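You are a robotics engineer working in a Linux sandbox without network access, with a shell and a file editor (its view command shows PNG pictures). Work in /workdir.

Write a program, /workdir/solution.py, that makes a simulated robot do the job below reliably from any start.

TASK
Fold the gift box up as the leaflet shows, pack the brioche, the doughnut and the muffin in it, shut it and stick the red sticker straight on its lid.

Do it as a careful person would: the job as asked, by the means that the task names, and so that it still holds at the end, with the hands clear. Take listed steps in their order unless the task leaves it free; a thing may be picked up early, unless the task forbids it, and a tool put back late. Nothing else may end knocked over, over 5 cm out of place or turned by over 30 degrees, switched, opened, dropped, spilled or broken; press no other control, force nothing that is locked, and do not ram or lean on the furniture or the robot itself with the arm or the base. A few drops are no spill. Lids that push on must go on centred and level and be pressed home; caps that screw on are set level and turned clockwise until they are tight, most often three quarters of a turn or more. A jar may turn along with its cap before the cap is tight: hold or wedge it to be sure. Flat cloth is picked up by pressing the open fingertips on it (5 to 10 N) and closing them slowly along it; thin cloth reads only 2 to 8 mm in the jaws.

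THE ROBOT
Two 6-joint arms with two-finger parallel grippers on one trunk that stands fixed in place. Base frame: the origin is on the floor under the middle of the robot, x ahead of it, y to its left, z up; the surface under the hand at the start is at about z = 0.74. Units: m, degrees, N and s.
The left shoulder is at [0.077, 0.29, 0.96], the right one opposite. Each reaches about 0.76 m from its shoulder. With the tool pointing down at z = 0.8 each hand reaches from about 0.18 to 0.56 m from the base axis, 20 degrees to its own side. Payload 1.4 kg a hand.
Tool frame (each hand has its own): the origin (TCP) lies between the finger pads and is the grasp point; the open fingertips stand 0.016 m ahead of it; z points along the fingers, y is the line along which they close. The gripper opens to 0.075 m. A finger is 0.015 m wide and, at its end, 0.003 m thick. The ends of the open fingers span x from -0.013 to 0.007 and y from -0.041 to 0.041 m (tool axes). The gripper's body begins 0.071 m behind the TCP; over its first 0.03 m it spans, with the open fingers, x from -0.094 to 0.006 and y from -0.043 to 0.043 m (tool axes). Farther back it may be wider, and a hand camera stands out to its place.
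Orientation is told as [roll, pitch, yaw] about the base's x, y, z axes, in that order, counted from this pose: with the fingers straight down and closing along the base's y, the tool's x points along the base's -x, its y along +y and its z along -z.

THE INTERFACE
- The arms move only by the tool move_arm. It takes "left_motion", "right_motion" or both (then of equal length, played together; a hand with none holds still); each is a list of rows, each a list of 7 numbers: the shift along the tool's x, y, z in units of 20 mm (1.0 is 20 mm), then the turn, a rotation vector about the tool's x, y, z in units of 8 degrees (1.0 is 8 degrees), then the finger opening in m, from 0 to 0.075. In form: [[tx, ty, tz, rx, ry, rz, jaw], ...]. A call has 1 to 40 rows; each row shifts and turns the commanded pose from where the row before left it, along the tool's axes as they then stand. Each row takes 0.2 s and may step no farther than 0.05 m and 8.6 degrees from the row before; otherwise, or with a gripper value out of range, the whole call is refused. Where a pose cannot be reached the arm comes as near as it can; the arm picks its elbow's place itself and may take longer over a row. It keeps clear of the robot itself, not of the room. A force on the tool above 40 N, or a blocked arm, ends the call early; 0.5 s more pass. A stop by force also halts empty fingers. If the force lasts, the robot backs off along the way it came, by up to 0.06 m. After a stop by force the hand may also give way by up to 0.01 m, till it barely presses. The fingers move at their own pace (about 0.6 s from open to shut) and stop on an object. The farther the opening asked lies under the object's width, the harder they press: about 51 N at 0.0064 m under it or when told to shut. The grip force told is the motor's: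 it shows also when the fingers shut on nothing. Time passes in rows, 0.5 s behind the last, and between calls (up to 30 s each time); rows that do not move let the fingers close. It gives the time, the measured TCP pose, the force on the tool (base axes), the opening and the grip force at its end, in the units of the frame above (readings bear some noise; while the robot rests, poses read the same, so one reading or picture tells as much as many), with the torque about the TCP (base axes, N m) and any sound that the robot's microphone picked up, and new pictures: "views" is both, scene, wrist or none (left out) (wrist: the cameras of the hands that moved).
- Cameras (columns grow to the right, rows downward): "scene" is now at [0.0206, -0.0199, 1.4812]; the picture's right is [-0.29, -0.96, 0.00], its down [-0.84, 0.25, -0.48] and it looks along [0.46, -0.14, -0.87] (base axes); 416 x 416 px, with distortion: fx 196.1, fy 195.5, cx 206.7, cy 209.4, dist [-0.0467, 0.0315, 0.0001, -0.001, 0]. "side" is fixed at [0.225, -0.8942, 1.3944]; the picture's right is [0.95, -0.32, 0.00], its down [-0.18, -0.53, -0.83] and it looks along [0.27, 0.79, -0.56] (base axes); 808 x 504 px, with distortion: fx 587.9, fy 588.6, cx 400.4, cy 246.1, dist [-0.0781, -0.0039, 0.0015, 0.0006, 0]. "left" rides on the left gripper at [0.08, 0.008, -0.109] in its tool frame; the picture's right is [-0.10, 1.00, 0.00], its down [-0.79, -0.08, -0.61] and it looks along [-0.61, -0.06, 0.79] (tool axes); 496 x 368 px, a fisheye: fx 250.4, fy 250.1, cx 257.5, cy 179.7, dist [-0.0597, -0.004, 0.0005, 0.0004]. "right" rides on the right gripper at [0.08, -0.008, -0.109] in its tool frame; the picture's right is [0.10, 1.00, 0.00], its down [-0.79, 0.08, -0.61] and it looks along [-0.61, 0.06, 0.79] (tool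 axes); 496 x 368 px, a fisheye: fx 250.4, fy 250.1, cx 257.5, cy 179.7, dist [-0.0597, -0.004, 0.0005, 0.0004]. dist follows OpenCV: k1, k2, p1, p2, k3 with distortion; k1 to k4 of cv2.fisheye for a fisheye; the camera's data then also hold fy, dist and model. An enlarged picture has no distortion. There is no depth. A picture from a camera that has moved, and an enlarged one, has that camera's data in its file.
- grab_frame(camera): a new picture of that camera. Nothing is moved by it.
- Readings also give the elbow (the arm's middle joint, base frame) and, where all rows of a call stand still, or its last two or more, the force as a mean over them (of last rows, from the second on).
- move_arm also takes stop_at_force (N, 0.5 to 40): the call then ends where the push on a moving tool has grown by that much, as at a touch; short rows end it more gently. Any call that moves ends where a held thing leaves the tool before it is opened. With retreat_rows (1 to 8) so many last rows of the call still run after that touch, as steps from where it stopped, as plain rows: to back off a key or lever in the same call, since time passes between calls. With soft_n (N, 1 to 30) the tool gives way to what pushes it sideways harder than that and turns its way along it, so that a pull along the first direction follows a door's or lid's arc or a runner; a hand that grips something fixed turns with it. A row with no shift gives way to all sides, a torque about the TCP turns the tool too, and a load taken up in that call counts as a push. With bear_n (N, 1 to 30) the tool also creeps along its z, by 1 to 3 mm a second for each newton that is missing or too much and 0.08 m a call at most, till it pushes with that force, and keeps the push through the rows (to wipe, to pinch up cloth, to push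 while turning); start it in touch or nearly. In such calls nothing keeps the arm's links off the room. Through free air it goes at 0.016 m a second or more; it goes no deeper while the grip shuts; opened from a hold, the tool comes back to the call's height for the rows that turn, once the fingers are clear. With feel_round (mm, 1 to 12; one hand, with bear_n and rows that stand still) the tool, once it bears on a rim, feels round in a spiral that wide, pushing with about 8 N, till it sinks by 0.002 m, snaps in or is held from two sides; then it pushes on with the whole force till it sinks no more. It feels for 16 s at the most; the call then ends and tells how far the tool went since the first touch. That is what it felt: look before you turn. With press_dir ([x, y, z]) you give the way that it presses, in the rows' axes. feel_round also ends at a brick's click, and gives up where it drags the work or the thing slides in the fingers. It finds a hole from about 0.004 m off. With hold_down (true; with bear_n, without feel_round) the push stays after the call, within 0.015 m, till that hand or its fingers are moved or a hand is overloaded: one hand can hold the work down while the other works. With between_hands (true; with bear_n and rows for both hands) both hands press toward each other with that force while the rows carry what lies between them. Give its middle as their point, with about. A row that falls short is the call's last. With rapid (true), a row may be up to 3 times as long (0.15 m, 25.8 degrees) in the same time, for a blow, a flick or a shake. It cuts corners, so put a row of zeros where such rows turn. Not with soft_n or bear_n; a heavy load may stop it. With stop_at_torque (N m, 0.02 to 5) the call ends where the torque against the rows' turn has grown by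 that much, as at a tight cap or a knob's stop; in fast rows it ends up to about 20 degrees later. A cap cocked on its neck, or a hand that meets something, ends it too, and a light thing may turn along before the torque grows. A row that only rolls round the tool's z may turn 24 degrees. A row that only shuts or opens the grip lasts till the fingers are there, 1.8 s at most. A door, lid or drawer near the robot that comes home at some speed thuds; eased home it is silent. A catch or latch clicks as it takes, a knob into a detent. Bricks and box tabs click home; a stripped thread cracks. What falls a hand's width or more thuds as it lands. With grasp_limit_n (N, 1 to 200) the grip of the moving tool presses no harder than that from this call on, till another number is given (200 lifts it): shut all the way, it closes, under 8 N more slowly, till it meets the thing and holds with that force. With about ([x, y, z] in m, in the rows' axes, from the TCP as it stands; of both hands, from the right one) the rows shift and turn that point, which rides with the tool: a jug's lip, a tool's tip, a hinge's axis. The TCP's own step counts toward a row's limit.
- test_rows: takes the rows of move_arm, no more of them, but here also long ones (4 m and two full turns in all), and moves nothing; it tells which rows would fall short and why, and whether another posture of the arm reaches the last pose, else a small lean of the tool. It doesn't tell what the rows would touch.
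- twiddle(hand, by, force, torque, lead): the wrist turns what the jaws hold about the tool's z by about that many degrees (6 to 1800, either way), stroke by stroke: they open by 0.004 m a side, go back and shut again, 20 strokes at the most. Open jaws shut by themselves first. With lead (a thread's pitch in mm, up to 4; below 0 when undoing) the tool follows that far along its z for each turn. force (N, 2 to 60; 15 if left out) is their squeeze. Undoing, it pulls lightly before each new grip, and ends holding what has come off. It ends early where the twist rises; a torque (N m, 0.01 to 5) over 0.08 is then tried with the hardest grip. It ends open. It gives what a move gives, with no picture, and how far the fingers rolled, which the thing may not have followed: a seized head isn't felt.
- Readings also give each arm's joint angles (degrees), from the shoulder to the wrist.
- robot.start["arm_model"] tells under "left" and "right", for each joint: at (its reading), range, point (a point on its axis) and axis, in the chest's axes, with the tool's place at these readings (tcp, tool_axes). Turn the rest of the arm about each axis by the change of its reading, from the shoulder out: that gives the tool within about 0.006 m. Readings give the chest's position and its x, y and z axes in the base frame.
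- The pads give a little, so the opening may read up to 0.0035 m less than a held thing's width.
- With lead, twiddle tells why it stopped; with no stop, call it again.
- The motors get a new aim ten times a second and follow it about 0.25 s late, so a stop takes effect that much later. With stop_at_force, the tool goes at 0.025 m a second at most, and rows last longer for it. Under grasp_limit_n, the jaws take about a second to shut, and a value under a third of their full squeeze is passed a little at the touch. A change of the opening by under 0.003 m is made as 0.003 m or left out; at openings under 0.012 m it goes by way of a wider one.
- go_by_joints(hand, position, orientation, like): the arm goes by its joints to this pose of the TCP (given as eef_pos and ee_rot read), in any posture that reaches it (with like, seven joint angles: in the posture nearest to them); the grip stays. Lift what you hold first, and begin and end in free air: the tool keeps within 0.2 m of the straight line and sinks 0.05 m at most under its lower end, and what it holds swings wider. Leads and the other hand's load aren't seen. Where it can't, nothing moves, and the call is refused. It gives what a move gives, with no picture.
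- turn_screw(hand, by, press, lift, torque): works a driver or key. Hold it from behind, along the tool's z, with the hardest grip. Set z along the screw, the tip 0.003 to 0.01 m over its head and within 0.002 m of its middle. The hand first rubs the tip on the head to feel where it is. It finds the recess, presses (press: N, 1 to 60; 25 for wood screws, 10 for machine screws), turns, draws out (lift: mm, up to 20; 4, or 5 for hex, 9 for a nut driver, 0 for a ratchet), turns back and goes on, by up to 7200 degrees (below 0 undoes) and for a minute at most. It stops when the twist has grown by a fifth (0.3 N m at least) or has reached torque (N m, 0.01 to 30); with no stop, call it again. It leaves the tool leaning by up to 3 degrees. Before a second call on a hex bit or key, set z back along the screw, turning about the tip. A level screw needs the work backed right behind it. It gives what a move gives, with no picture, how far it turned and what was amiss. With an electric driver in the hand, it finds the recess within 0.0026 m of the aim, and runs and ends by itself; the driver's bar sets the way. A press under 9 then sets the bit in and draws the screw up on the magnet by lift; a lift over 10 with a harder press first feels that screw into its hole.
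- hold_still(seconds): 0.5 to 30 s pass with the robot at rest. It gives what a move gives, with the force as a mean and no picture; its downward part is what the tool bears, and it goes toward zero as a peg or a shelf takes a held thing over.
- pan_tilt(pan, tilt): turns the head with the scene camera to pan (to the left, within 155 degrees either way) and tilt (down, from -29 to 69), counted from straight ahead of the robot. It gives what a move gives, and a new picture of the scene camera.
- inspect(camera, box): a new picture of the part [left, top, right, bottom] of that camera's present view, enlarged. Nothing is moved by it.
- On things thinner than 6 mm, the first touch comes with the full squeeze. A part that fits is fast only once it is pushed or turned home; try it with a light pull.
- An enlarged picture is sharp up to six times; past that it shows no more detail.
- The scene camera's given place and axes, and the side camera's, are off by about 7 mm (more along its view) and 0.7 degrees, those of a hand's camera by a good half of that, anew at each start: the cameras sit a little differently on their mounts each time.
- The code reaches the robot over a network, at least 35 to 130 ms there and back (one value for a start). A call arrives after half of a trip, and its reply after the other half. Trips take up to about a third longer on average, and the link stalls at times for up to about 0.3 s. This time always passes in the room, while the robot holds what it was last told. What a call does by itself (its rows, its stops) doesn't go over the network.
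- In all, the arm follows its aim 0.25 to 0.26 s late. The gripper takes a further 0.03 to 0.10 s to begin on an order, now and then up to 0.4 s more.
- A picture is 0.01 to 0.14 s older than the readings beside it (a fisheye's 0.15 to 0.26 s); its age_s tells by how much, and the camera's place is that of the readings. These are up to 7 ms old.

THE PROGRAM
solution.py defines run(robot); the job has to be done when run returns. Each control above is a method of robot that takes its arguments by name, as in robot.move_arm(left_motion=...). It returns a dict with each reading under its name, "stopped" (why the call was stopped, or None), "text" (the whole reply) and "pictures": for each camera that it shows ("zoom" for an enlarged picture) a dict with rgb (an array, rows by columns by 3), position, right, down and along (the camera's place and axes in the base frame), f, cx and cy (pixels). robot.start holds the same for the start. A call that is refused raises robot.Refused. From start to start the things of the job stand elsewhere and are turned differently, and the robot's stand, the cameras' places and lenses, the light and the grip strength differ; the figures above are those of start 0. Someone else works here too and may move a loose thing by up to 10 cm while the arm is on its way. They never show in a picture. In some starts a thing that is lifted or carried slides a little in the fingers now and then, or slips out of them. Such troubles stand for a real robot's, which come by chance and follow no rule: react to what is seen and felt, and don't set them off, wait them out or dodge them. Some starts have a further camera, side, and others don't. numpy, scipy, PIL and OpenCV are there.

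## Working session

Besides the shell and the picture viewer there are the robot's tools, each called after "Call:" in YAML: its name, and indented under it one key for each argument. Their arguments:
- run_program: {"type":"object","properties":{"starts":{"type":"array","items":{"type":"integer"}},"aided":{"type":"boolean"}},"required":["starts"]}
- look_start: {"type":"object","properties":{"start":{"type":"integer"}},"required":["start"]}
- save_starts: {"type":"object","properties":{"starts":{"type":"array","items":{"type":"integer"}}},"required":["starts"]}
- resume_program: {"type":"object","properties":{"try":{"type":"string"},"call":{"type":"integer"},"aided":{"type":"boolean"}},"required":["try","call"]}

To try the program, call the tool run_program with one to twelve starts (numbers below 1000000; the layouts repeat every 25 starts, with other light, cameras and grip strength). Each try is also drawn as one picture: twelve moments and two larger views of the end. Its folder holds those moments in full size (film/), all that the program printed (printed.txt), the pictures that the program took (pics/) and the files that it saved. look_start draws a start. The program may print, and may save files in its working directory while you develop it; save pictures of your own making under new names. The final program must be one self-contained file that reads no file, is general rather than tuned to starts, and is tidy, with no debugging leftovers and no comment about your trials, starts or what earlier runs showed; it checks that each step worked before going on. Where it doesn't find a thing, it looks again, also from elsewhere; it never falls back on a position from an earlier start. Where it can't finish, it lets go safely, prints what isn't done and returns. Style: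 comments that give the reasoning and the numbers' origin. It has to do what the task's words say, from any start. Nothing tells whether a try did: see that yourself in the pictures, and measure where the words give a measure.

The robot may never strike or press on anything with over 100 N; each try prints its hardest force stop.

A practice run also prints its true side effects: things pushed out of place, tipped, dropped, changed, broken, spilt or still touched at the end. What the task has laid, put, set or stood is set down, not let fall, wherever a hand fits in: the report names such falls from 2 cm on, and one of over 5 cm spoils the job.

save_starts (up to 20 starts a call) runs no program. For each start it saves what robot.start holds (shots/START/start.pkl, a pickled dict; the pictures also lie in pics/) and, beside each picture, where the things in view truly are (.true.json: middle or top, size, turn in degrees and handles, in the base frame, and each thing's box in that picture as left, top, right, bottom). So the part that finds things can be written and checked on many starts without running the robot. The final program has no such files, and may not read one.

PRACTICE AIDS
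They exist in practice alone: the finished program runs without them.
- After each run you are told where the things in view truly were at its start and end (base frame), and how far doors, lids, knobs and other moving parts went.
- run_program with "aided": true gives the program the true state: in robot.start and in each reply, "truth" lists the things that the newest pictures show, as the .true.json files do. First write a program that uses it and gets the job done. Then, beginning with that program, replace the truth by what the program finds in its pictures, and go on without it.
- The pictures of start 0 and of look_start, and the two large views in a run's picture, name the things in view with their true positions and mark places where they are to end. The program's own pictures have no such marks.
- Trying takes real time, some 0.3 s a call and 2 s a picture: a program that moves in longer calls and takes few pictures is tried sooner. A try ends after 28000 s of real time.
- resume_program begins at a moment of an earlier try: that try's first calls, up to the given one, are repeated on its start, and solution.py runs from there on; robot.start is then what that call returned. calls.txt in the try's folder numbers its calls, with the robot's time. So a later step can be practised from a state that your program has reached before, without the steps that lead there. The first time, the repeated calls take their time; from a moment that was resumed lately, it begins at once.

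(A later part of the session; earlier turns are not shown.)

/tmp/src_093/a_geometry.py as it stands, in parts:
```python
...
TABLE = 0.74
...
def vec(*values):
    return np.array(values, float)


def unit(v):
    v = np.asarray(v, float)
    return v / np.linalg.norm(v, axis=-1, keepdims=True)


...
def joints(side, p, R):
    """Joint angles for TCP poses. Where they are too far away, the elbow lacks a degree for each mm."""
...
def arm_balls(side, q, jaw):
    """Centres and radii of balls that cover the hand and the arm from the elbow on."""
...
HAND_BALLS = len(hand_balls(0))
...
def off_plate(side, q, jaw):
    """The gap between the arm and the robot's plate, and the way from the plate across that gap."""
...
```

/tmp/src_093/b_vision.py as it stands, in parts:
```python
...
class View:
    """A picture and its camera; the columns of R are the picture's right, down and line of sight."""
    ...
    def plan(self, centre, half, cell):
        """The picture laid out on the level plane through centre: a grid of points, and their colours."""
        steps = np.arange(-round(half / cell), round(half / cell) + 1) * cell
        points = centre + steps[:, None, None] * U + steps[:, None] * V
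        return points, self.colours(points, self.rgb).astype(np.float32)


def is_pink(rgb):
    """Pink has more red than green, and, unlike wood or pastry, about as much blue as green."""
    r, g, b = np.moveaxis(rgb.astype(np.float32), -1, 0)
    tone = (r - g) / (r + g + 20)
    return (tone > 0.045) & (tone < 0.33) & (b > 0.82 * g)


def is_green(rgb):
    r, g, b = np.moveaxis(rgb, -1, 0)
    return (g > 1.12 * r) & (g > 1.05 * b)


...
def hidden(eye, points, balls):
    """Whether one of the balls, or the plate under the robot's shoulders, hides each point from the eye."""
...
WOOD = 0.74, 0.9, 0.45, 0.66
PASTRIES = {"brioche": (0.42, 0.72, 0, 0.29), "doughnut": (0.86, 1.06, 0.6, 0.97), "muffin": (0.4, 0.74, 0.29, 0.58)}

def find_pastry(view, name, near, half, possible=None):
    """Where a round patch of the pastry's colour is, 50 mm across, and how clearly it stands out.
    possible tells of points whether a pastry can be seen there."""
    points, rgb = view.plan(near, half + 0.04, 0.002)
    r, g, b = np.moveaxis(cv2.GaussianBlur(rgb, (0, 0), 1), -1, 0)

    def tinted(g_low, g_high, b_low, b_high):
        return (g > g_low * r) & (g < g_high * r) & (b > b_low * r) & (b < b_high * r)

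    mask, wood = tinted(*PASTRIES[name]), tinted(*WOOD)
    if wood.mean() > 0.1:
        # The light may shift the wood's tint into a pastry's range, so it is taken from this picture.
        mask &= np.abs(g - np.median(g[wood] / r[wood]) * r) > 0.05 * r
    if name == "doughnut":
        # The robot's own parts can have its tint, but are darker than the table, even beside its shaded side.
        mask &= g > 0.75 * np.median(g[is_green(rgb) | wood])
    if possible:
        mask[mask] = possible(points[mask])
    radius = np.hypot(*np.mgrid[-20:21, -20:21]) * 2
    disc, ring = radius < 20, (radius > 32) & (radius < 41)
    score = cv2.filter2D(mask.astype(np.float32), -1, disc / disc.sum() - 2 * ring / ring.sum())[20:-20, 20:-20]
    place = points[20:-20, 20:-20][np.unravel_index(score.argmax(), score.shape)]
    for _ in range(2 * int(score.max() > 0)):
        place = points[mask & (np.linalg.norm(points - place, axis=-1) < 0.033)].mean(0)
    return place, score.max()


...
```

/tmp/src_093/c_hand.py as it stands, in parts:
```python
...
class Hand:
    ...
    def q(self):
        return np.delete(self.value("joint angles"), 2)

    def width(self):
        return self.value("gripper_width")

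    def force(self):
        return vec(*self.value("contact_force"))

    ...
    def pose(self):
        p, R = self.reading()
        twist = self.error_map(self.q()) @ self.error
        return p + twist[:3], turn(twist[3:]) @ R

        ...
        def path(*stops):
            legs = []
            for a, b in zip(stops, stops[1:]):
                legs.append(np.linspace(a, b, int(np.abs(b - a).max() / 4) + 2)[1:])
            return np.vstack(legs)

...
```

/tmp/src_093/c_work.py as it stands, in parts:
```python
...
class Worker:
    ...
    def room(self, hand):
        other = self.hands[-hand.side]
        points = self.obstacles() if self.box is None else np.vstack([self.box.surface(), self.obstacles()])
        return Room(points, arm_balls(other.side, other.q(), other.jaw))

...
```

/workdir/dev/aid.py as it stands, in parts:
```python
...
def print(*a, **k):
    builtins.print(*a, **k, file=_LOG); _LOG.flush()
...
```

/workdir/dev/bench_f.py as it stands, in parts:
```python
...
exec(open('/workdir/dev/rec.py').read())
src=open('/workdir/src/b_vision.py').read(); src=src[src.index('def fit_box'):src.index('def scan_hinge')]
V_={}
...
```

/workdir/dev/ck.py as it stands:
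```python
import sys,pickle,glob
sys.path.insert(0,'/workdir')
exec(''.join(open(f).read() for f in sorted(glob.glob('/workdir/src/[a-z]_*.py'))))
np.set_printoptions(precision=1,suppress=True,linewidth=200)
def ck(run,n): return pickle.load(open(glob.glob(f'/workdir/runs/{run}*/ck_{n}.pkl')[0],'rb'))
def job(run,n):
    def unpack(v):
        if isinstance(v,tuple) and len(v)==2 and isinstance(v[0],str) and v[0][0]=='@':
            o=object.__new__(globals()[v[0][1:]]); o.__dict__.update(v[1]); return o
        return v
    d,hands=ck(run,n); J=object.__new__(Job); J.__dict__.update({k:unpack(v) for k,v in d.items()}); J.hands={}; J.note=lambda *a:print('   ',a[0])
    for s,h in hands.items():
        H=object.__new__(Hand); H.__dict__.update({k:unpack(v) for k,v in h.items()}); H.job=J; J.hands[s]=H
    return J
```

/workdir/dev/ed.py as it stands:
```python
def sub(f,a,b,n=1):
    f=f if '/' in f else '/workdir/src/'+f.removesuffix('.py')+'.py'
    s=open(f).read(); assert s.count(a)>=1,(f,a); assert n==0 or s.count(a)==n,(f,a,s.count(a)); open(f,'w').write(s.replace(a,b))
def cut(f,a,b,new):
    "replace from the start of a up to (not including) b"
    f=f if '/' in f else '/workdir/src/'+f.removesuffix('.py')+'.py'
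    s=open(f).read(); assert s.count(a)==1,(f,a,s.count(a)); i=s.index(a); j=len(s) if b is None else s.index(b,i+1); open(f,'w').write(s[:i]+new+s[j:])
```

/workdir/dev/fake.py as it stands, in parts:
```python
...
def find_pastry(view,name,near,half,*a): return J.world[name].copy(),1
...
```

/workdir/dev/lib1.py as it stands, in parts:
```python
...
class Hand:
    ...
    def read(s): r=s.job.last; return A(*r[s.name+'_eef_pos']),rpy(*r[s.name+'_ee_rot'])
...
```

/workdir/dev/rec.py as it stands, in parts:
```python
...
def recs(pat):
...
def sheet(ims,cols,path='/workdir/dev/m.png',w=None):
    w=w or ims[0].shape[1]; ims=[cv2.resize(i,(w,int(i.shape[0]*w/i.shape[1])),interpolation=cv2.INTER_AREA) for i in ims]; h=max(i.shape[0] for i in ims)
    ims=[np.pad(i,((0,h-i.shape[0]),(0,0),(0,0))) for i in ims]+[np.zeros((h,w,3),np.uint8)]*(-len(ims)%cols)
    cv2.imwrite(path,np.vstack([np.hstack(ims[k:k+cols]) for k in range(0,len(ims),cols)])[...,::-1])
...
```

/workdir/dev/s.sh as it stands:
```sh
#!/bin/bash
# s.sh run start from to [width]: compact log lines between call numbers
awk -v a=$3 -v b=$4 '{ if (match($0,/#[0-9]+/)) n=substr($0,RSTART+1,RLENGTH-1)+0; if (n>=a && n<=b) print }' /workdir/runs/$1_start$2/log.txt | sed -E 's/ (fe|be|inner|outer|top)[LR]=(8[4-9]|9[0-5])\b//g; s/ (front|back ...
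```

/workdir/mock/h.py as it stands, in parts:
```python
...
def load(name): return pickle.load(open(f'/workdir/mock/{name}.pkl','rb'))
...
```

```bash
cd /workdir && cat > dev/t3.py <<'EOF'
exec(open('/workdir/dev/ck.py').read())
S=pickle.load(open('/tmp/pastry_set.pkl','rb'))
def view(s):
    d=dict(s['data']); d['rgb']=cv2.imdecode(np.frombuffer(d['png'],np.uint8),1); v=View(d); v.p,v.R=s['p'],s['R']; return v
def outline(view,name,place,K):
    points, rgb = view.plan(place, 0.06, 0.0015)
    r, g, b = np.moveaxis(cv2.GaussianBlur(rgb, (0, 0), 1), -1, 0)
    tint=np.stack([g,b],-1)/(r+g+b+1e-3)[...,None]; light=(r+g+b)
    for _ in range(2):
        d=np.linalg.norm(points-place,axis=-1)
        ring=(d>0.04)&(d<0.056)
        back=np.median(tint[ring],0)
        off=np.linalg.norm(tint-back,axis=-1)
        mask=(off>K)&~is_green(rgb)&(d<0.04)&(light>0)
        mask=cv2.morphologyEx(mask.astype(np.uint8),cv2.MORPH_OPEN,np.ones((3,3)))
        if mask.sum()<50: return place,mask,rgb
        hull=cv2.convexHull(cv2.findNonZero(mask)); m=cv2.fillConvexPoly(np.zeros_like(mask),hull,1)
        place=points[m>0].mean(0)
    return place,mask,rgb
if __name__=='__main__':
    res={}; ims=[]
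    for s in S:
        v=view(s); t=vec(*s['truth'][:2],TABLE+.022)
        p0,sc=find_pastry(v,s['name'],t,0.03)
        p1,mask,rgb=outline(v,s['name'],p0,0.03)
        f=unit((t-v.p)*[1,1,0]); l=np.cross(W,f); near=v.p[2]<0.865
        key=(s['name'],'wood' if t[1]>s['left'] else 'green','near' if near else 'far')
        res.setdefault(key,[]).append([(p0-t)@f*1000,(p0-t)@l*1000,(p1-t)@f*1000,(p1-t)@l*1000,sc*100])
        if near and len(res[key])%9==1:
            im=np.clip(rgb*200/np.percentile(rgb,98),0,255).astype(np.uint8); e=mask>cv2.erode(mask,np.ones((3,3))); im[e]=(0,255,255); ims.append(cv2.resize(im,None,fx=2,fy=2))
    for k,a in sorted(res.items()): a=np.array(a); print(k,len(a),'mean',a.mean(0),'sd',a.std(0),'min score',a[:,4].min().round())
    n=8; ims=ims[:24]; ims+=[ims[0]*0]*(-len(ims)%n); cv2.imwrite('/workdir/dev/m.png',np.vstack([np.hstack(ims[k:k+n]) for k in range(0,len(ims),n)])[...,::-1])
EOF
python3 dev/t3.py
```

```text
('brioche', 'green', 'far') 42 mean [-0.7  1.3 -1.  -3.6 87.6] sd [ 9.2  3.5 10.4  7.5 21.5] min score 9.0
('brioche', 'green', 'near') 53 mean [-2.7  1.  -1.  -1.7 89.8] sd [ 6.4  3.   6.7  5.5 15.2] min score 14.0
('brioche', 'wood', 'far') 1 mean [-4.8  2.6  1.1  6.9 95.4] sd [0. 0. 0. 0. 0.] min score 95.0
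('brioche', 'wood', 'near') 3 mean [-7.9  3.3 -8.3  2.6 91.1] sd [0.8 0.5 3.5 1.3 1.7] min score 89.0
('doughnut', 'green', 'far') 31 mean [-3.6  1.1 -4.5 -0.1 84.5] sd [ 5.2  3.9  5.7  5.8 15.3] min score 45.0
('doughnut', 'green', 'near') 55 mean [-2.5  0.6 -4.8 -1.5 76.1] sd [ 8.9  5.7  6.2  6.5 22.1] min score 0.0
('doughnut', 'wood', 'far') 15 mean [ 3.6  2.5 -3.5 -3.9 59.3] sd [ 4.7  2.3  1.9  5.8 15.9] min score 49.0
('doughnut', 'wood', 'near') 15 mean [11.   0.9  2.  -3.9 60.5] sd [9.8 2.  3.9 6.5 8.8] min score 39.0
('muffin', 'green', 'far') 24 mean [-2.7  4.7 -7.1  3.1 91.3] sd [ 6.3  3.7  5.8  6.1 10. ] min score 60.0
('muffin', 'green', 'near') 37 mean [-1.9  4.6 -6.4  4.  81.8] sd [ 6.8  3.2  6.7  4.1 15.2] min score 43.0
('muffin', 'wood', 'far') 3 mean [ 1.7  7.5 -5.6  7.4 94.7] sd [0.9 3.  1.9 2.6 3.4] min score 90.0
('muffin', 'wood', 'near') 31 mean [-0.1  2.2 -9.7  3.2 57.3] sd [ 1.7  2.2  3.   2.1 15.6] min score 33.0
numpy/_core/fromnumeric.py:3860: RuntimeWarning: Mean of empty slice.
  return _methods._mean(a, axis=axis, dtype=dtype,
numpy/_core/_methods.py:144: RuntimeWarning: invalid value encountered in divide
  ret = ret.dtype.type(ret / rcount)
/workdir/dev/t3.py:30: RuntimeWarning: invalid value encountered in divide
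  im=np.clip(rgb*200/np.percentile(rgb,98),0,255).astype(np.uint8); e=mask>cv2.erode(mask,np.ones((3,3))); im[e]=(0,255,255); ims.append(cv2.resize(im,None,fx=2,fy=2))
/workdir/dev/t3.py:30: RuntimeWarning: invalid value encountered in cast
  im=np.clip(rgb*200/np.percentile(rgb,98),0,255).astype(np.uint8); e=mask>cv2.erode(mask,np.ones((3,3))); im[e]=(0,255,255); ims.append(cv2.resize(im,None,fx=2,fy=2))
```

View /workdir/dev/m.png

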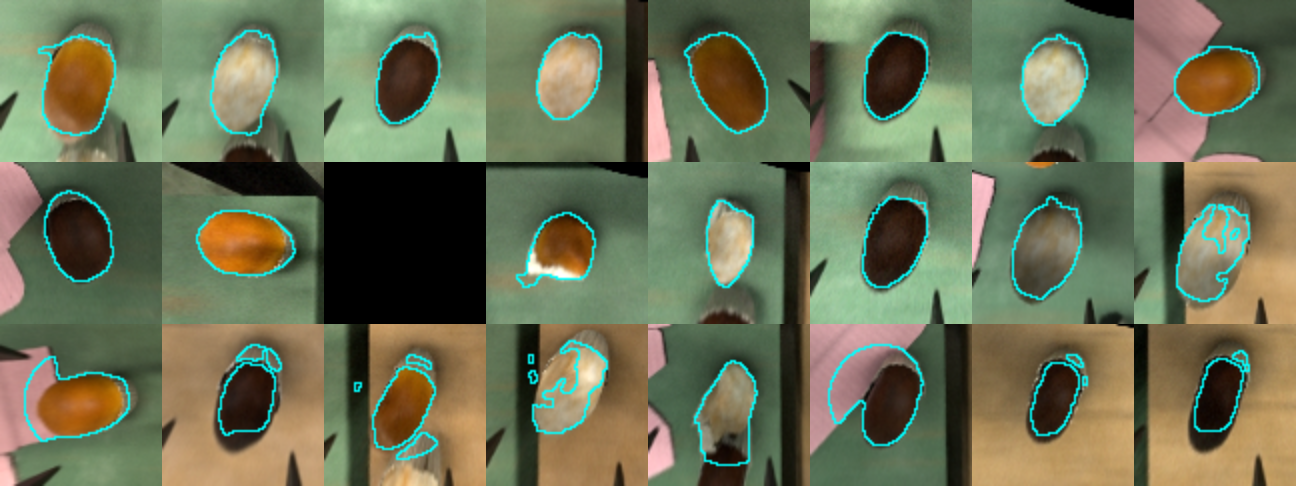

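```bash
cd /workdir && cat > dev/t4.py <<'EOF'
__name__='x'; exec(open('/workdir/dev/t3.py').read())
import warnings; warnings.simplefilter('ignore')
def fp(view, name, near, half, dark, tint, hull, rad=0.033):
    points, rgb = view.plan(near, half + 0.04, 0.002)
    r, g, b = np.moveaxis(cv2.GaussianBlur(rgb, (0, 0), 1), -1, 0)
    def tinted(g_low, g_high, b_low, b_high):
        return (g > g_low * r) & (g < g_high * r) & (b > b_low * r) & (b < b_high * r)
    mask, wood = tinted(*tint), tinted(*WOOD)
    if wood.mean() > 0.2:
        mask &= np.abs(g - np.median(g[wood] / r[wood]) * r) > 0.05 * r
    if name == "doughnut":
        mask &= g > dark * np.median(g[is_green(rgb) | wood])
        mask &= ~is_pink(rgb)
    radius = np.hypot(*np.mgrid[-20:21, -20:21]) * 2
    disc, ring = radius < 20, (radius > 32) & (radius < 41)
    score = cv2.filter2D(mask.astype(np.float32), -1, disc / disc.sum() - 2 * ring / ring.sum())[20:-20, 20:-20]
    place = points[20:-20, 20:-20][np.unravel_index(score.argmax(), score.shape)]
    m=mask
    for _ in range(3 * int(score.max() > 0)):
        m = mask & (np.linalg.norm(points - place, axis=-1) < rad)
        if hull:
            m = cv2.morphologyEx(m.astype(np.uint8), cv2.MORPH_OPEN, np.ones((2, 2)))
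            m = cv2.fillConvexPoly(m, cv2.convexHull(cv2.findNonZero(m)), 1) > 0
        place = points[m].mean(0)
    return place, score.max(), rgb, mask
D=[(s,view(s)) for s in S if s['name']=='doughnut']
for args in [(0.75,(0.86,1.06,.6,.97),0),(0.35,(0.86,1.06,.6,.97),0),(0.35,(0.8,1.06,.5,.97),0),(0.35,(0.8,1.06,.5,.97),1),(0.35,(0.8,1.06,.5,.97),1,.037),(0.45,(0.8,1.08,.5,1.0),1,.037),(0.6,(0.8,1.06,.5,.97),1,.037)]:
    res={}; ims=[]
    for s,v in D:
        t=vec(*s['truth'][:2],TABLE+.022); near=v.p[2]<0.865
        p0,sc,rgb,mask=fp(v,'doughnut',t,0.02 if near else 0.11,*args)
        f=unit((t-v.p)*[1,1,0]); l=np.cross(W,f)
        res.setdefault(('wood' if t[1]>s['left'] else 'green'),[]).append([(p0-t)@f*1000,(p0-t)@l*1000,sc*100])
        if args==(0.35,(0.8,1.06,.5,.97),1,.037) and (sc<.45 or np.linalg.norm(p0-t)>.015):
            c=len(rgb)//2; im=np.clip(rgb*200/np.percentile(rgb,98),0,255).astype(np.uint8); m=mask.astype(np.uint8); im[m>cv2.erode(m,np.ones((3,3)))]=(0,255,255); im=cv2.resize(im[c-30:c+30,c-30:c+30],(150,150)); cv2.putText(im,s['run'][:3]+'/'+s['run'][9:]+' %d'%(sc*100),(2,12),0,.45,(255,255,0),1); ims.append(im)
    print(args,*[(k,np.mean(a,0),np.std(a,0)[:2],np.sort(np.array(a)[:,2])[:4].round()) for k,a in sorted(res.items())])
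    if ims: n=8; ims=ims[:24]; ims+=[ims[0]*0]*(-len(ims)%n); cv2.imwrite('/workdir/dev/m.png',np.vstack([np.hstack(ims[k:k+n]) for k in range(0,len(ims),n)])[...,::-1])
EOF
python3 dev/t4.py | sed 's/array//g; s/  */ /g'
```

```text
(0.75, (0.86, 1.06, 0.6, 0.97), 0) ('green', ([-3.9, 0.5, 78.1]), ([11.6, 12.9]), ([ 0., 24., 24., 27.])) ('wood', ([ 6.6, 1.8, 60. ]), ([7.6, 2.3]), ([48., 48., 50., 50.]))
(0.35, (0.86, 1.06, 0.6, 0.97), 0) ('green', ([-4.8, 1.3, 69.3]), ([12.3, 5.4]), ([ 0., 15., 24., 30.])) ('wood', ([ 7.7, 1.3, 59.7]), ([7.8, 3. ]), ([48., 50., 50., 50.]))
(0.35, (0.8, 1.06, 0.5, 0.97), 0) ('green', ([-7.1, 0.7, 71.5]), ([6.8, 4.4]), ([ 0., 21., 40., 41.])) ('wood', ([ 5.1, -0.5, 64.8]), ([6.3, 3.2]), ([55., 55., 58., 58.]))
(0.35, (0.8, 1.06, 0.5, 0.97), 1) ('green', ([-5.6, 3.4, 71.5]), ([6.3, 4.6]), ([ 0., 21., 40., 41.])) ('wood', ([ 5.2, 1.4, 64.8]), ([5.4, 3.9]), ([55., 55., 58., 58.]))
(0.35, (0.8, 1.06, 0.5, 0.97), 1, 0.037) ('green', ([-5.3, 3.4, 71.5]), ([5.4, 4.7]), ([ 0., 21., 40., 41.])) ('wood', ([ 2.6, 1.5, 64.8]), ([5., 4.]), ([55., 55., 58., 58.]))
(0.45, (0.8, 1.08, 0.5, 1.0), 1, 0.037) ('green', ([-6. , 2.3, 69.5]), ([ 8.7, 11.3]), ([ 0., 19., 40., 41.])) ('wood', ([ 2.6, 1.6, 64.9]), ([4.9, 4. ]), ([57., 57., 58., 58.]))
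(0.6, (0.8, 1.06, 0.5, 0.97), 1, 0.037) ('green', ([-4.3, 3.4, 76. ]), ([5. , 4.5]), ([ 0., 35., 38., 39.])) ('wood', ([ 1.8, 1.8, 65.6]), ([4. , 3.9]), ([57., 57., 58., 58.]))
```

View /workdir/dev/m.png

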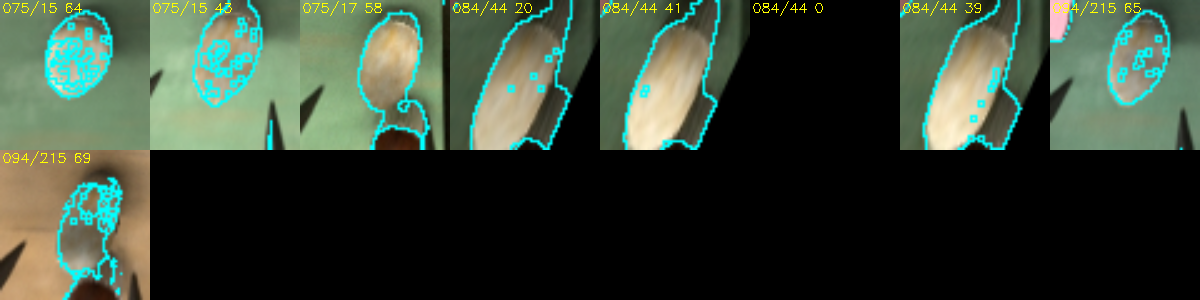

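```bash
cd /workdir && cat > /tmp/e.py <<'EOF'
exec(open('/workdir/dev/ed.py').read())
f='src/b_vision.py'
sub(f,'"doughnut": (0.86, 1.06, 0.6, 0.97)','"doughnut": (0.8, 1.06, 0.5, 0.97)')
sub(f,'''    if wood.mean() > 0.1:
        # The light may shift the wood's tint into a pastry's range, so it is taken from this picture.
''','''    if wood.sum() > 1300:
        # That is twice as much as a pastry covers. The light may shift the wood's tint, so it is taken from this picture.
''')
sub(f,'mask &= g > 0.75 * np.median(g[is_green(rgb) | wood])','mask &= g > 0.62 * np.median(g[is_green(rgb) | wood | mask])')
sub(f,'''    for _ in range(2 * int(score.max() > 0)):
        place = points[mask & (np.linalg.norm(points - place, axis=-1) < 0.033)].mean(0)
''','''    for _ in range(3 * int(score.max() > 0.1)):
        # The patch's outline counts, since parts of a pastry may have the wood's tint.
        patch = (mask & (np.linalg.norm(points - place, axis=-1) < 0.036)).astype(np.uint8)
        place = points[cv2.fillConvexPoly(patch, cv2.convexHull(cv2.findNonZero(patch)), 1) > 0].mean(0)
''')
EOF
python3 /tmp/e.py; cat > dev/t5.py <<'EOF'
__name__='x'; exec(open('/workdir/dev/t3.py').read()); exec(open('/workdir/dev/rec.py').read())
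import warnings,re,os; warnings.simplefilter('ignore')
res={}
for s in S:
    v=view(s); t=vec(*s['truth'][:2],TABLE+.022); near=v.p[2]<0.865
    if s['run']=='084_start44': continue
    p0,sc=find_pastry(v,s['name'],t,0.02 if near else 0.11)
    f=unit((t-v.p)*[1,1,0]); l=np.cross(W,f)
    res.setdefault((s['name'],'wood' if t[1]>s['left'] else 'green'),[]).append([(p0-t)@f*1000,(p0-t)@l*1000,sc*100])
for k,a in sorted(res.items()): print(k,len(a),np.mean(a,0),np.std(a,0)[:2],np.sort(np.array(a)[:,2])[:4].round())
res={}; seen=set()
for pat in ('08[34]_','094_'):
    for r in recs(pat):
        if r['kind'] in PASTRIES and r['view'].p[2]>1.2:
            ns=sorted(int(re.findall(r'\d+',os.path.basename(f))[0]) for f in glob.glob(f"/workdir/runs/{r['run']}/ck_*.pkl"))
            n=[k for k in ns if k>=r['count']]
            if not n: continue
            d,h=ck(r['run'],n[0]); name=r['kind']
            if name not in d['things'] or d['edge'] is None: continue
            t=vec(*d['things'][name]['centre'])+d.get('offset',np.zeros(3)); key=(r['run'],name,*np.round(t[:2]*50))
            if key in seen: continue
            seen.add(key); v=r['view']
            def possible(P): return (P[:,0]>d['edge'])&(P[:,0]<d['edge']+.45)&(np.abs(P[:,1]-d['left_edge'])>.015)&~hidden(v.p,P,r['balls'])
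            p0,sc=find_pastry(v,name,vec(.45,.17,TABLE+.024),.36,possible); e=(p0-t)[:2]*1000
            if np.abs(e).max()>18 or sc<.45: print(r['run'],r['count'],name,'%.2f'%sc,e,t[:2]*1000,'old',(r['place']-t)[:2]*1000)
            else: res.setdefault((name,'wood' if t[1]>d['left_edge'] else 'green'),[]).append([*e,sc*100])
for k,a in sorted(res.items()): print(k,len(a),np.mean(a,0),np.std(a,0)[:2],np.sort(np.array(a)[:,2])[:4].round())
EOF
python3 dev/t5.py | sed 's/  */ /g' | cut -c1-130
```

```text
('brioche', 'green') 90 [-1. 2.7 89.2] [8. 9.9] [14. 26. 27. 38.]
('brioche', 'wood') 4 [-7.3 3.2 92.2] [1.6 0.5] [89. 91. 93. 95.]
('doughnut', 'green') 80 [-4.4 0.6 80. ] [5.4 3.6] [55. 55. 56. 57.]
('doughnut', 'wood') 30 [ 0.6 -0.8 65.4] [4.3 4. ] [57. 57. 58. 59.]
('muffin', 'green') 60 [-5.6 5.3 85.4] [5.5 3.3] [43. 50. 56. 58.]
('muffin', 'wood') 34 [-5.7 2.9 60.6] [2. 2.8] [33. 33. 36. 36.]
084_start30 216 muffin 0.36 [-17.7 -4.6] [649.6 359. ] old [-1.8 -2.7]
084_start32 7 doughnut 1.00 [-21.3 -5.5] [336. 196.] old [-18.4 -5. ]
084_start32 7 brioche 0.96 [-18.5 -3.9] [245. 195.] old [-18.3 -3.7]
084_start32 7 muffin 1.00 [-21.1 -1.4] [425. 192.] old [-20.8 -1.3]
084_start36 508 brioche 0.04 [-1.2 20.7] [ 365.2 -210.7] old [0.4 0.5]
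084_start37 7 muffin 0.90 [-18.9 -3.5] [425. 142.] old [-18.7 -3.7]
084_start37 7 doughnut 1.00 [-18.2 -7.1] [336. 146.] old [-16.5 -6.5]
084_start37 49 muffin 0.13 [-28.4 -0.9] [654.1 217.4] old [-8. -1.3]
084_start37 309 brioche 0.00 [-526.4 -258.3] [616.4 68.3] old [-568.4 -445.2]
084_start37 373 brioche 0.00 [-531.5 -348.2] [621.5 158.2] old [-573.5 -535.2]
084_start44 595 brioche 0.17 [15.8 1.6] [272.6 277.4] old [11.9 10.2]
094_start222 78 brioche 1.00 [ 1.6 -22.7] [427.4 321.5] old [ 1.6 -22.7]
('brioche', 'green') 67 [-2.8 -0.9 94.2] [4.7 4. ] [56. 68. 68. 69.]
('brioche', 'wood') 4 [-3.2 -3. 94.8] [5.5 2.8] [ 79. 100. 100. 100.]
('doughnut', 'green') 66 [-5. -2.9 97.3] [4.5 3.8] [80. 84. 86. 86.]
('doughnut', 'wood') 9 [-6.6 -7.7 89.7] [3.1 1.3] [76. 82. 82. 88.]
('muffin', 'green') 58 [-4.7 1.1 94.4] [4.9 3.8] [54. 59. 74. 78.]
('muffin', 'wood') 9 [-2.5 -0.7 88.4] [1.9 2. ] [79. 80. 82. 86.]
```

```bash
cd /workdir && dev/s.sh 094 205 255 346 150; echo; dev/s.sh 094 212 228 256 170; echo; dev/s.sh 094 219 640 660 150
```

```text
255 slid err[-8 2 1] w=0.1 F[2 -3 11] box[-8 2 1] -4 front=66
257 station [306. 100.] 22 cost 4.3 free 4.3 
257 spots [[164.0, 129.0], [-2.0, -204.0]] 18 
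271 slid err[1 1 0] w=0.0 F[0 -4 10] box[-3 0 1] -2 front=66
273 station [301.5 100.2] 21 cost 1.2 free 1.2 
#283 look right share 0.87 d [-15 -3 -10] [0 0 -2] sd [1.1 0.9 2. ] 
289 grasped err[2 1 -3] w=1.2 F[0 1 0] box[7 -7 1] 3 front=67
294 first err[2 1 -7] w=1.3 F[1 4 -4] box[47 -7 52] 4 t76 front=29 back=75
297 rest -35 50 err[2 -2 -6] w=75.0 F[-1 1 0] box[10 0 32] -0 t37 front=48 back=37
301 deep err[2 0 -2] w=75.0 F[-1 0 -1] box[12 0 34] -0 t39 front=48 back=39
Trying to raise the back wall: the right hand does not have the card.
 at check_grip:1617 < pinch:1612 < bend_back:1885 < raise_back:1946 front=48 back=49
== #314 428s real 551s STEP 2 raise the back wall try 1
#315 survey share 0.92 sd [0.4 0.4 1.8] moved [18 0 0] off[-8 -6] -0.1 base=-37(-37) back=1(0) front=87(28)
Trying to raise the back wall: the left hand does not have the card.
 at check_grip:1617 < pinch:1612 < grasp_front:1843 < bend_back:1863 < raise_back:1946 front=28 back=34
== #331 446s real 569s STEP 2 raise the back wall try 2
#332 survey share 0.87 sd [0.4 0.4 2. ] moved [-1 0 0] off[-8 -6] -0.0 base=-32(-34) back=2(0) front=114(28)
Trying to raise the back wall: the left hand does not have the card.
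 at check_grip:1617 < pinch:1612 < grasp_front:1843 < bend_back:1863 < raise_back:1946 front=28 back=34
== #346 463s real 586s STEP 2 raise the back wall try 3
== END #346 463s real 586s front=28 back=34

230 deep err[3 -2 -1] w=74.9 F[2 -1 0] box[17 -2 33] 3 t38 front=51 back=38
#233 survey share 0.90 sd [0.9 0.7 2.8] moved [8 -2 0] off[-8 -7] -0.1 base=-64(-70) front=21(51)
233 70: -64 21 err[-1 -4 -6] w=1.9 F[-1 1 -3] box[34 0 50] 0 t70 front=51 back=70
239 carried [282. 100.] -22 err[1 1 1] w=1.9 F[0 1 0] box[63 15 63] 2 t86 front=4 back=79 lid=7
242 held err[-3 -4 -1] w=1.9 F[-1 -2 8] box[112 10 36] -2 t153 back=143 lid=10 beR=-3 outerR=-3
244 open err[-2 -4 -7] w=60.0 F[0 0 -1] box[52 9 53] 2 t83 front=21 back=83
246 shallow err[-1 1 0] w=1.4 F[1 -1 1] box[58 10 54] 2 t85 front=18 back=84
247 carried [282. 100.] 0 err[0 0 -1] w=1.4 F[-1 0 0] box[67 2 53] 2 t82 front=21 back=82
251 down err[-4 0 0] w=1.4 F[-2 -3 11] box[10 6 1] 2 back=70
#252 !! ['the right forearm leant on something, up to 15 N']
#253 !! ['the right forearm leant on something, up to 15 N', 'stopped in row 1 (right hand): the arm was blocked; the commanded pose is now the measured one']
Trying to raise the back wall: an arm stopped: stopped in row 1 (right hand): the arm was blocked; the commanded pose is now the measured one.
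 at send:1099 < move:1067 < move:842 < settle:871 < set_front:1924 < raise_back:1949 front=127 back=58

645 sticker [ 1. -0.1 -0.1] [-0.4 0.1 -0.4] 0.97 
652 off err[1 -1 -1] w=0.1 F[0 1 0] box[0 0 1] -0 | red st inhand[31 15 -28] onbox[-318 -358 140] t48 yaw-17 
#654 !! ['stopped in row 7 (right hand): the force on the tool passed its limit at 40 N (the readings are from after the stop); the commanded pose is 
Trying to stick the sticker on: an arm stopped: stopped in row 7 (right hand): the force on the tool passed its limit at 40 N (the readings are from a
 at send:1099 < move:1067 < move:842 < travel:911 < approach:1249 < place_sticker:2456 < label:2517 lid=91 tuck=88 wingL=95 wingR=96
== #660 989s real 1716s STEP 7 stick the sticker on try 1
```

```bash
cd /workdir && cat > /tmp/e.py <<'EOF'
exec(open('/workdir/dev/ed.py').read())
f='src/b_vision.py'
cut(f,'    for _ in range(3 * int(score.max() > 0.1)):','    return place, score.max()','''    for _ in range(3 * int(score.max() > 0.1)):
        patch = (mask & (np.linalg.norm(points - place, axis=-1) < 0.035)).astype(np.uint8)
        if name == "doughnut":
            # Between its sugar, it may have the wood's tint.
            cv2.fillConvexPoly(patch, cv2.convexHull(cv2.findNonZero(patch)), 1)
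        place = points[patch > 0].mean(0)
''')
EOF
cat dev/ed.py; python3 /tmp/e.py; sed -n 305,320p src/b_vision.py; sed -n 150,244p src/c_hand.py; grep -E "^ *(30[0-4]) " runs/094_start205/calls.txt | cut -c1-200; ls runs/094_start212/pics | tail -8
```

```text
def sub(f,a,b,n=1):
    f=f if '/' in f else '/workdir/src/'+f.removesuffix('.py')+'.py'
    s=open(f).read(); assert s.count(a)>=1,(f,a); assert n==0 or s.count(a)==n,(f,a,s.count(a)); open(f,'w').write(s.replace(a,b))
def cut(f,a,b,new):
    "replace from the start of a up to (not including) b"
    f=f if '/' in f else '/workdir/src/'+f.removesuffix('.py')+'.py'
    s=open(f).read(); assert s.count(a)==1,(f,a,s.count(a)); i=s.index(a); j=len(s) if b is None else s.index(b,i+1); open(f,'w').write(s[:i]+new+s[j:])
    radius = np.hypot(*np.mgrid[-20:21, -20:21]) * 2
    disc, ring = radius < 20, (radius > 32) & (radius < 41)
    score = cv2.filter2D(mask.astype(np.float32), -1, disc / disc.sum() - 2 * ring / ring.sum())[20:-20, 20:-20]
    place = points[20:-20, 20:-20][np.unravel_index(score.argmax(), score.shape)]
    for _ in range(3 * int(score.max() > 0.1)):
        patch = (mask & (np.linalg.norm(points - place, axis=-1) < 0.035)).astype(np.uint8)
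        if name == "doughnut":
            # Between its sugar, it may have the wood's tint.
            cv2.fillConvexPoly(patch, cv2.convexHull(cv2.findNonZero(patch)), 1)
        place = points[patch > 0].mean(0)
    return place, score.max()


def map_table(view):
    """The green table's near and left edges, and points on the leaflets that stand on it."""
    points, rgb = view.plan(vec(0.55, -0.05, TABLE), 0.55, 0.005)

    def move(self, *goals, **manner):
        self.job.move({self: goals}, **manner)

    def restart(self):
        """After a call that ended early, the next rows count from where the hand is."""
        self.command, self.lag = self.reading(), np.zeros(6)
        self.goal = Aim(*self.pose(), self.jaw)

    def grip(self, jaw, limit=200):
        """Moves the fingers alone and waits for them; the opening is in mm."""
        goal, self.limit, self.jaw = self.goal.opened(jaw / 1000), limit, jaw / 1000
        if self.job.send({self: [[0] * 6 + [self.jaw]]}) is not None:
            self.move(goal)
        self.goal = goal
        return self.width() * 1000

    def catch_up(self, held=(), most=1.5):
        """Adds to the coming commands what friction or a load keeps the joints from doing, up to
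        so many degrees. What lies along a held direction is left alone. Returns the miss."""
        p = self.pose()[0]
        miss = self.goal.p - p
        for direction in held:
            miss = miss - direction * (direction @ miss)
        self.lag = np.clip(self.lag + self.joints_for(p + miss, self.goal.R) - self.q(), -most, most)
        return np.linalg.norm(miss)

    def settle(self, held=(), most=1.5, tolerance=0.0015, rounds=3):
        for _ in range(rounds):
            if self.catch_up(held, most) < tolerance:
                break
            self.move(self.goal)

    def travel(self, goal):
        """Goes by the joints to a goal in free air, by a detour where something is in the way."""
        self.lag = np.zeros(6)
        start, end = joints(self.side, *self.pose()), joints(self.side, goal.p, goal.R)
        if joint_margin(end) < -18:
            raise Trouble(f"the {self.name} hand cannot reach")
        room, jaw = self.job.room(self), max(self.jaw, goal.jaw)

        def path(*stops):
            legs = []
            for a, b in zip(stops, stops[1:]):
                legs.append(np.linspace(a, b, int(np.abs(b - a).max() / 4) + 2)[1:])
            return np.vstack(legs)

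        def risk(q):
            # Whatever is nearer than 25 mm counts, the more the nearer.
            gap = np.minimum(room.clearance(self.side, q, jaw, TABLE), off_plate(self.side, q, jaw)[0])
            return np.sum(np.maximum(0.025 - gap, 0)**2) * 1e4 + 30 * np.sum(gap < 0.002)

        def vias(q):
            p, R, _ = forward(self.side, q)
            shifts = [vec(x, self.side * y, z) for x in (0, -0.07) for y in (0, 0.08) for z in (0, 0.05, 0.11)]
            postures = [joints(self.side, p + shift, R) for shift in (*shifts, -0.04 * R[:, 2], -0.08 * R[:, 2])]
            return [posture for posture in postures if joint_margin(posture) > -5]

        best = path(start, end)
        cost = risk(best) + 0.05 * len(best)
        if risk(best) > 0.3:
            for a, b in product(vias(start), vias(end)):
                detour = path(start, a, b, end)
                if 0.05 * len(detour) < cost and (total := risk(detour) + 0.05 * len(detour)) < cost:
                    best, cost = detour, total
        # Rows are thinned out to the longest that the robot takes, with some reserve.
        goals, last = [], self.pose()
        for p, R in zip(*forward(self.side, best)[:2]):
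            if np.linalg.norm(p - last[0]) > 0.025 or np.linalg.norm(rotvec(last[1].T @ R)) > 0.07:
                goals.append(Aim(p, R, goal.jaw))
                last = p, R
        self.move(*goals, goal, step=0.048, degrees=8.4)
        # Rows are steps, so one that was lost would spoil all later moves; in free air that shows.
        p, R = self.reading()
        if np.linalg.norm(p - self.command[0]) > 0.02 or np.linalg.norm(rotvec(R.T @ self.command[1])) > 0.09:
            self.job.note(f"HEAL {(p - self.command[0]) * 1000} {np.degrees(rotvec(R.T @ self.command[1]))}")
            self.restart()
            self.move(goal)


class Room:
    """What a hand must keep clear of: points on things, and the balls of the other arm."""

    def __init__(self, points, balls=None):
        self.tree, self.balls = cKDTree(points), balls

    def clearance(self, side, q, jaw, floor=0):
        """The least gap of an arm. The arm always has to stay above the table, the hand only above floor."""
        centres, radii = arm_balls(side, q, jaw)
        floors = np.where(np.arange(len(radii)) < HAND_BALLS, floor, TABLE)
        gap = np.minimum(self.tree.query(centres, distance_upper_bound=0.08)[0], centres[..., 2] - floors) - radii
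        if self.balls is not None:
            # The robot refuses to bring its arms within some 15 mm of each other.
            gap = np.minimum(gap, arms_apart((centres, radii), self.balls).min(-1) - 0.015)
        return gap.min(-1)
300 405.4 s move_arm
301 406.2 s move_arm
302 410.3 s move_arm
303 410.4 s inspect
304 410.4 s inspect
307_zoom.json
307_zoom.png
308_zoom.json
308_zoom.png
309_zoom.json
309_zoom.png
310_zoom.json
310_zoom.png
```

```bash
cd /workdir && grep -n "def arm_balls" -B32 -A62 src/a_geometry.py | cut -d- -f2- | cut -c1-170
```

```text
def wind_up(side, q, wrench):
    """How many degrees the command has to lead the soft joints for the hand to exert a wrench."""
    return np.degrees(np.einsum("...ij,...i->...j", jacobian(side, q), wrench) / JOINT_STIFFNESS)


def joint_margin(q):
    return np.minimum(q - JOINT_RANGE[:, 0], JOINT_RANGE[:, 1] - q).min(-1)


def within_range(side, q, p, R):
    """The posture q, or where the joints do not go so far, one that keeps the place and gives up some of the turn."""
    def miss(trial):
        place, axes, _ = forward(side, trial)
        return np.r_[(place - p) * 1000, rotvec(axes @ R.T) * 20]

    low, high = JOINT_RANGE[:, 0] + [1, 1, -4, 1, 1, 1], JOINT_RANGE[:, 1] - 1
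    inside = np.clip(q, low, high)
    return q if (inside == q).all() else least_squares(miss, inside, bounds=(low - 0.01, high + 0.01), max_nfev=15).x


def hand_balls(jaw):
    """Balls (x, y, z, radius in the tool's axes) that cover fingers, body, motor and camera."""
    finger = [(1, 2, 11, 5), (-3, 3, 0, 8), (-8, 4, -16, 12), (-8, 6, -40, 14), (-34, 6, -36, 14),
              (-58, 8, -48, 14), (-82, 8, -56, 14), (-8, 8, -62, 14)]
    balls = [(x, k * (jaw * 500 + y), z, r) for x, y, z, r in finger for k in (-1, 1)]
    balls += [(x, y, -86, 19) for x in (-10, -44, -78) for y in (-27, 0, 27)]
    balls += [(-44, 0, z, 34) for z in (-115, -140, -166)]
    balls += [(20, 0, -124, 14), (50, 0, -123, 12), (90, 0, -120, 22)]
    return np.array(balls) / 1000


155:def arm_balls(side, q, jaw):
    """Centres and radii of balls that cover the hand and the arm from the elbow on."""
    p, R, (elbow, knuckle, wrist, back) = forward(side, q)
    hand = hand_balls(jaw)
    centres = p[..., None, :] + np.einsum("...ij,nj->...ni", R, hand[:, :3])
    # The fifth joint's motor stands 95 mm out from the wrist.
    links = [wrist - 0.032 * back, wrist - 0.066 * back, knuckle + (wrist - knuckle) / 2]
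    links += [knuckle + (elbow - knuckle) * k for k in np.linspace(0, 1, 6)]
    return np.concatenate([centres, np.stack(links, -2)], -2), np.r_[hand[:, 3], 0.036, 0.036, [0.04] * 7]


# The robot keeps its arms apart as if the forearms were this much thicker, from the wrist to the elbow.
PADDING = np.r_[[0] * 34, 0.005, 0.025, [0.04] * 4]
HAND_BALLS = len(hand_balls(0))


def arms_apart(balls, others):
    """The gaps between each ball of one arm and each of the other."""
    (centres, radii), (other_centres, other_radii) = balls, others
    distances = np.linalg.norm(centres[..., :, None, :] - other_centres[..., None, :, :], axis=-1)
    return distances - (radii + PADDING)[:, None] - (other_radii + PADDING)


def off_plate(side, q, jaw):
    """The gap between the arm and the robot's plate, and the way from the plate across that gap."""
    centres, radii = arm_balls(side, q, jaw)
    way = centres - np.clip(centres, (-1, -PLATE_SIDE, PLATE_BOTTOM), (PLATE_FRONT, PLATE_SIDE, PLATE_TOP))
    # The robot refuses to come nearer than 5 mm.
    gap = np.linalg.norm(way, axis=-1) - radii - 0.005
    return gap.min(-1), np.take_along_axis(way, gap.argmin(-1)[..., None, None], -2)[..., 0, :]


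# ---------------------------------------------------------------- the blank

def blank_panels():
    """Each panel's parent, hinge and outline, in mm on the flat blank: u runs from the middle of
    the base towards the lid, v to the left. The outlines were measured in enlarged pictures.
    Base and back wall both turn about the back crease, as either may be the one on the table."""
    def whole(half):
        return half + [(u, -v) for u, v in half[::-1]]

    panels = {
        "base": (None, (0, 52), whole([(-52, 115.7), (52, 115.7)])),
        "front": ("base", (0, -52), whole([(-52, 113.9), (-108.2, 113.9), (-108.2, 10.8),
                                           (-102.8, 9.5), (-99, 5.6), (-97.3, 0.5)])),
        "back": (None, (0, 52), whole([(52, 113.9), (107.8, 113.9)])),
        "lid": ("back", (0, 107.8), whole([(107.8, 108), (209.3, 108)])),
        "tuck": ("lid", (0, 209.3), whole([(209.3, 103.6), (239.2, 103.6), (245.8, 102.1),
                                           (253.3, 97.5), (258.4, 89.8), (260.2, 81)]))}
    ear = [(54.5, 113.5), (54.5, 158.7), (58, 162), (91, 162), (105, 137), (106.5, 113.5)]
    wing = [(110.3, 107.7), (111.3, 116.3), (114.5, 123.3), (120, 131), (130.5, 141),
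            (140.2, 148.2), (153.5, 155.8), (187.8, 155.8), (205.3, 107.7)]
    for side, s in SIDE_NAME.items():
        for name, parent, hinge, outline in (
                ("front_ear", "front", 113.5, [(-u, v) for u, v in ear]),
                ("back_ear", "back", 113.5, ear),
                ("outer", "base", 115.7, [(-53, 115.7), (-53, 171.8), (53, 171.8), (53, 115.7)]),
                ("top", "outer" + s, 171.8, [(-50, 171.8), (-49.8, 176.4), (49.8, 176.4), (50, 171.8)]),
                ("inner", "top" + s, 176.4, [(-49.8, 176.4), (-47, 231.8), (47, 231.8), (49.8, 176.4)]),
                ("wing", "lid", 107.7, wing)):
            panels[name + s] = (parent, (1, side * hinge), [(u, side * v) for u, v in outline])
    return panels
```

```bash
cd /workdir && cat > dev/t6.py <<'EOF'
exec(open('/workdir/dev/rec.py').read())
import os,re
def nums(run): return sorted(int(re.findall(r'\d+',os.path.basename(f))[0]) for f in glob.glob(f"/workdir/runs/{run}/ck_*.pkl"))
for run,lo,hi in (('094_start212',250,254),('094_start219',650,655),('094_start205',300,303)):
    for n in nums(run):
        if lo<=n<=hi:
            J=job(run,n); h=J.hands[-1]; q=joints(-1,*h.pose()); c,r=arm_balls(-1,q,h.width())
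            print(run,n,'p',h.pose()[0]*1000,'q',h.q(),'w %.1f'%(h.width()*1000),'F',h.force(),'plate %.0f'%(off_plate(-1,q,h.width())[0]*1000),'read plate %.0f'%(off_plate(-1,h.q(),h.width())[0]*1000))
            d=J.room(h).tree.query(c)[0]-r; print('    nearest',d.argmin(),'%.0f'%(d.min()*1000),'lowest arm',((c[:,2]-r-TABLE)[HAND_BALLS:]*1000).round(), 'hand low %.0f'%((c[:,2]-r-TABLE)[:HAND_BALLS].min()*1000), 'arm ball0',c[HAND_BALLS+1]*1000)
ims=[r['view'].rgb for r in recs('094_start212') if r['kind']=='trouble'][:1]+[r['view'].rgb for r in recs('094_start219') if r['kind']=='trouble'][:1]+[r['view'].rgb for r in recs('094_start205') if r['kind']=='trouble'][:1]
sheet(ims,3,w=416)
EOF
python3 dev/t6.py
```

```text
094_start212 251 p [224.5  -8.8 778. ] q [ 54.3  19.1 137.2 -10.6  69.8 -32. ] w 1.4 F [-1.5 -3.  10.9] plate 5 read plate 22
    nearest 5 -11 lowest arm [178. 196. 187. 219. 261. 304. 346. 389. 431.] hand low 24 arm ball0 [254.3 -31.  971.8]
094_start212 253 p [258.7  -5.4 783.8] q [ 36.8  50.4  91.8  46.1  34.5 -41.6] w 1.4 F [-1.5 -0.7  0.9] plate 73 read plate 91
    nearest 31 -12 lowest arm [110. 104. 148. 184. 219. 253. 288. 323. 357.] hand low 30 arm ball0 [426.4 -37.5 879.7]
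094_start219 652 p [ 248.1 -405.3  907.6] q [-65.1 -11.7 142.9  38.4  45.6   6.4] w 0.1 F [-0.3  0.5 -0.5] plate 66 read plate 66
    nearest 0 79 lowest arm [258. 263. 285. 322. 345. 369. 392. 416. 439.] hand low 153 arm ball0 [ 183.2 -540.2 1038.8]
094_start219 654 p [ 346.  -321.7  874.8] q [-23.9  -4.3 140.6  18.5  65.2  40.1] w 0.1 F [-0.1  0.4  0.9] plate 113 read plate 105
    nearest 0 44 lowest arm [253. 265. 272. 307. 334. 362. 389. 417. 444.] hand low 119 arm ball0 [ 347.4 -424.1 1041.3]
094_start205 301 p [352.8  -4.6 818.4] q [ 40.4  19.5 136.6 -24.7  60.  -79.5] w 75.0 F [-0.8 -0.5 -0.6] plate 70 read plate 80
    nearest 3 1 lowest arm [192. 216. 193. 219. 261. 303. 344. 386. 427.] hand low 43 arm ball0 [332.9 -74.8 991.5]
094_start205 302 p [350.4  -8.  814.5] q [ 40.2  19.5 136.7 -23.6  59.9 -79.6] w 26.1 F [-5.3 -4.4  6.1] plate 80 read plate 91
    nearest 5 -10 lowest arm [190. 213. 191. 219. 260. 302. 344. 385. 427.] hand low 53 arm ball0 [333.6 -76.1 988.7]
```

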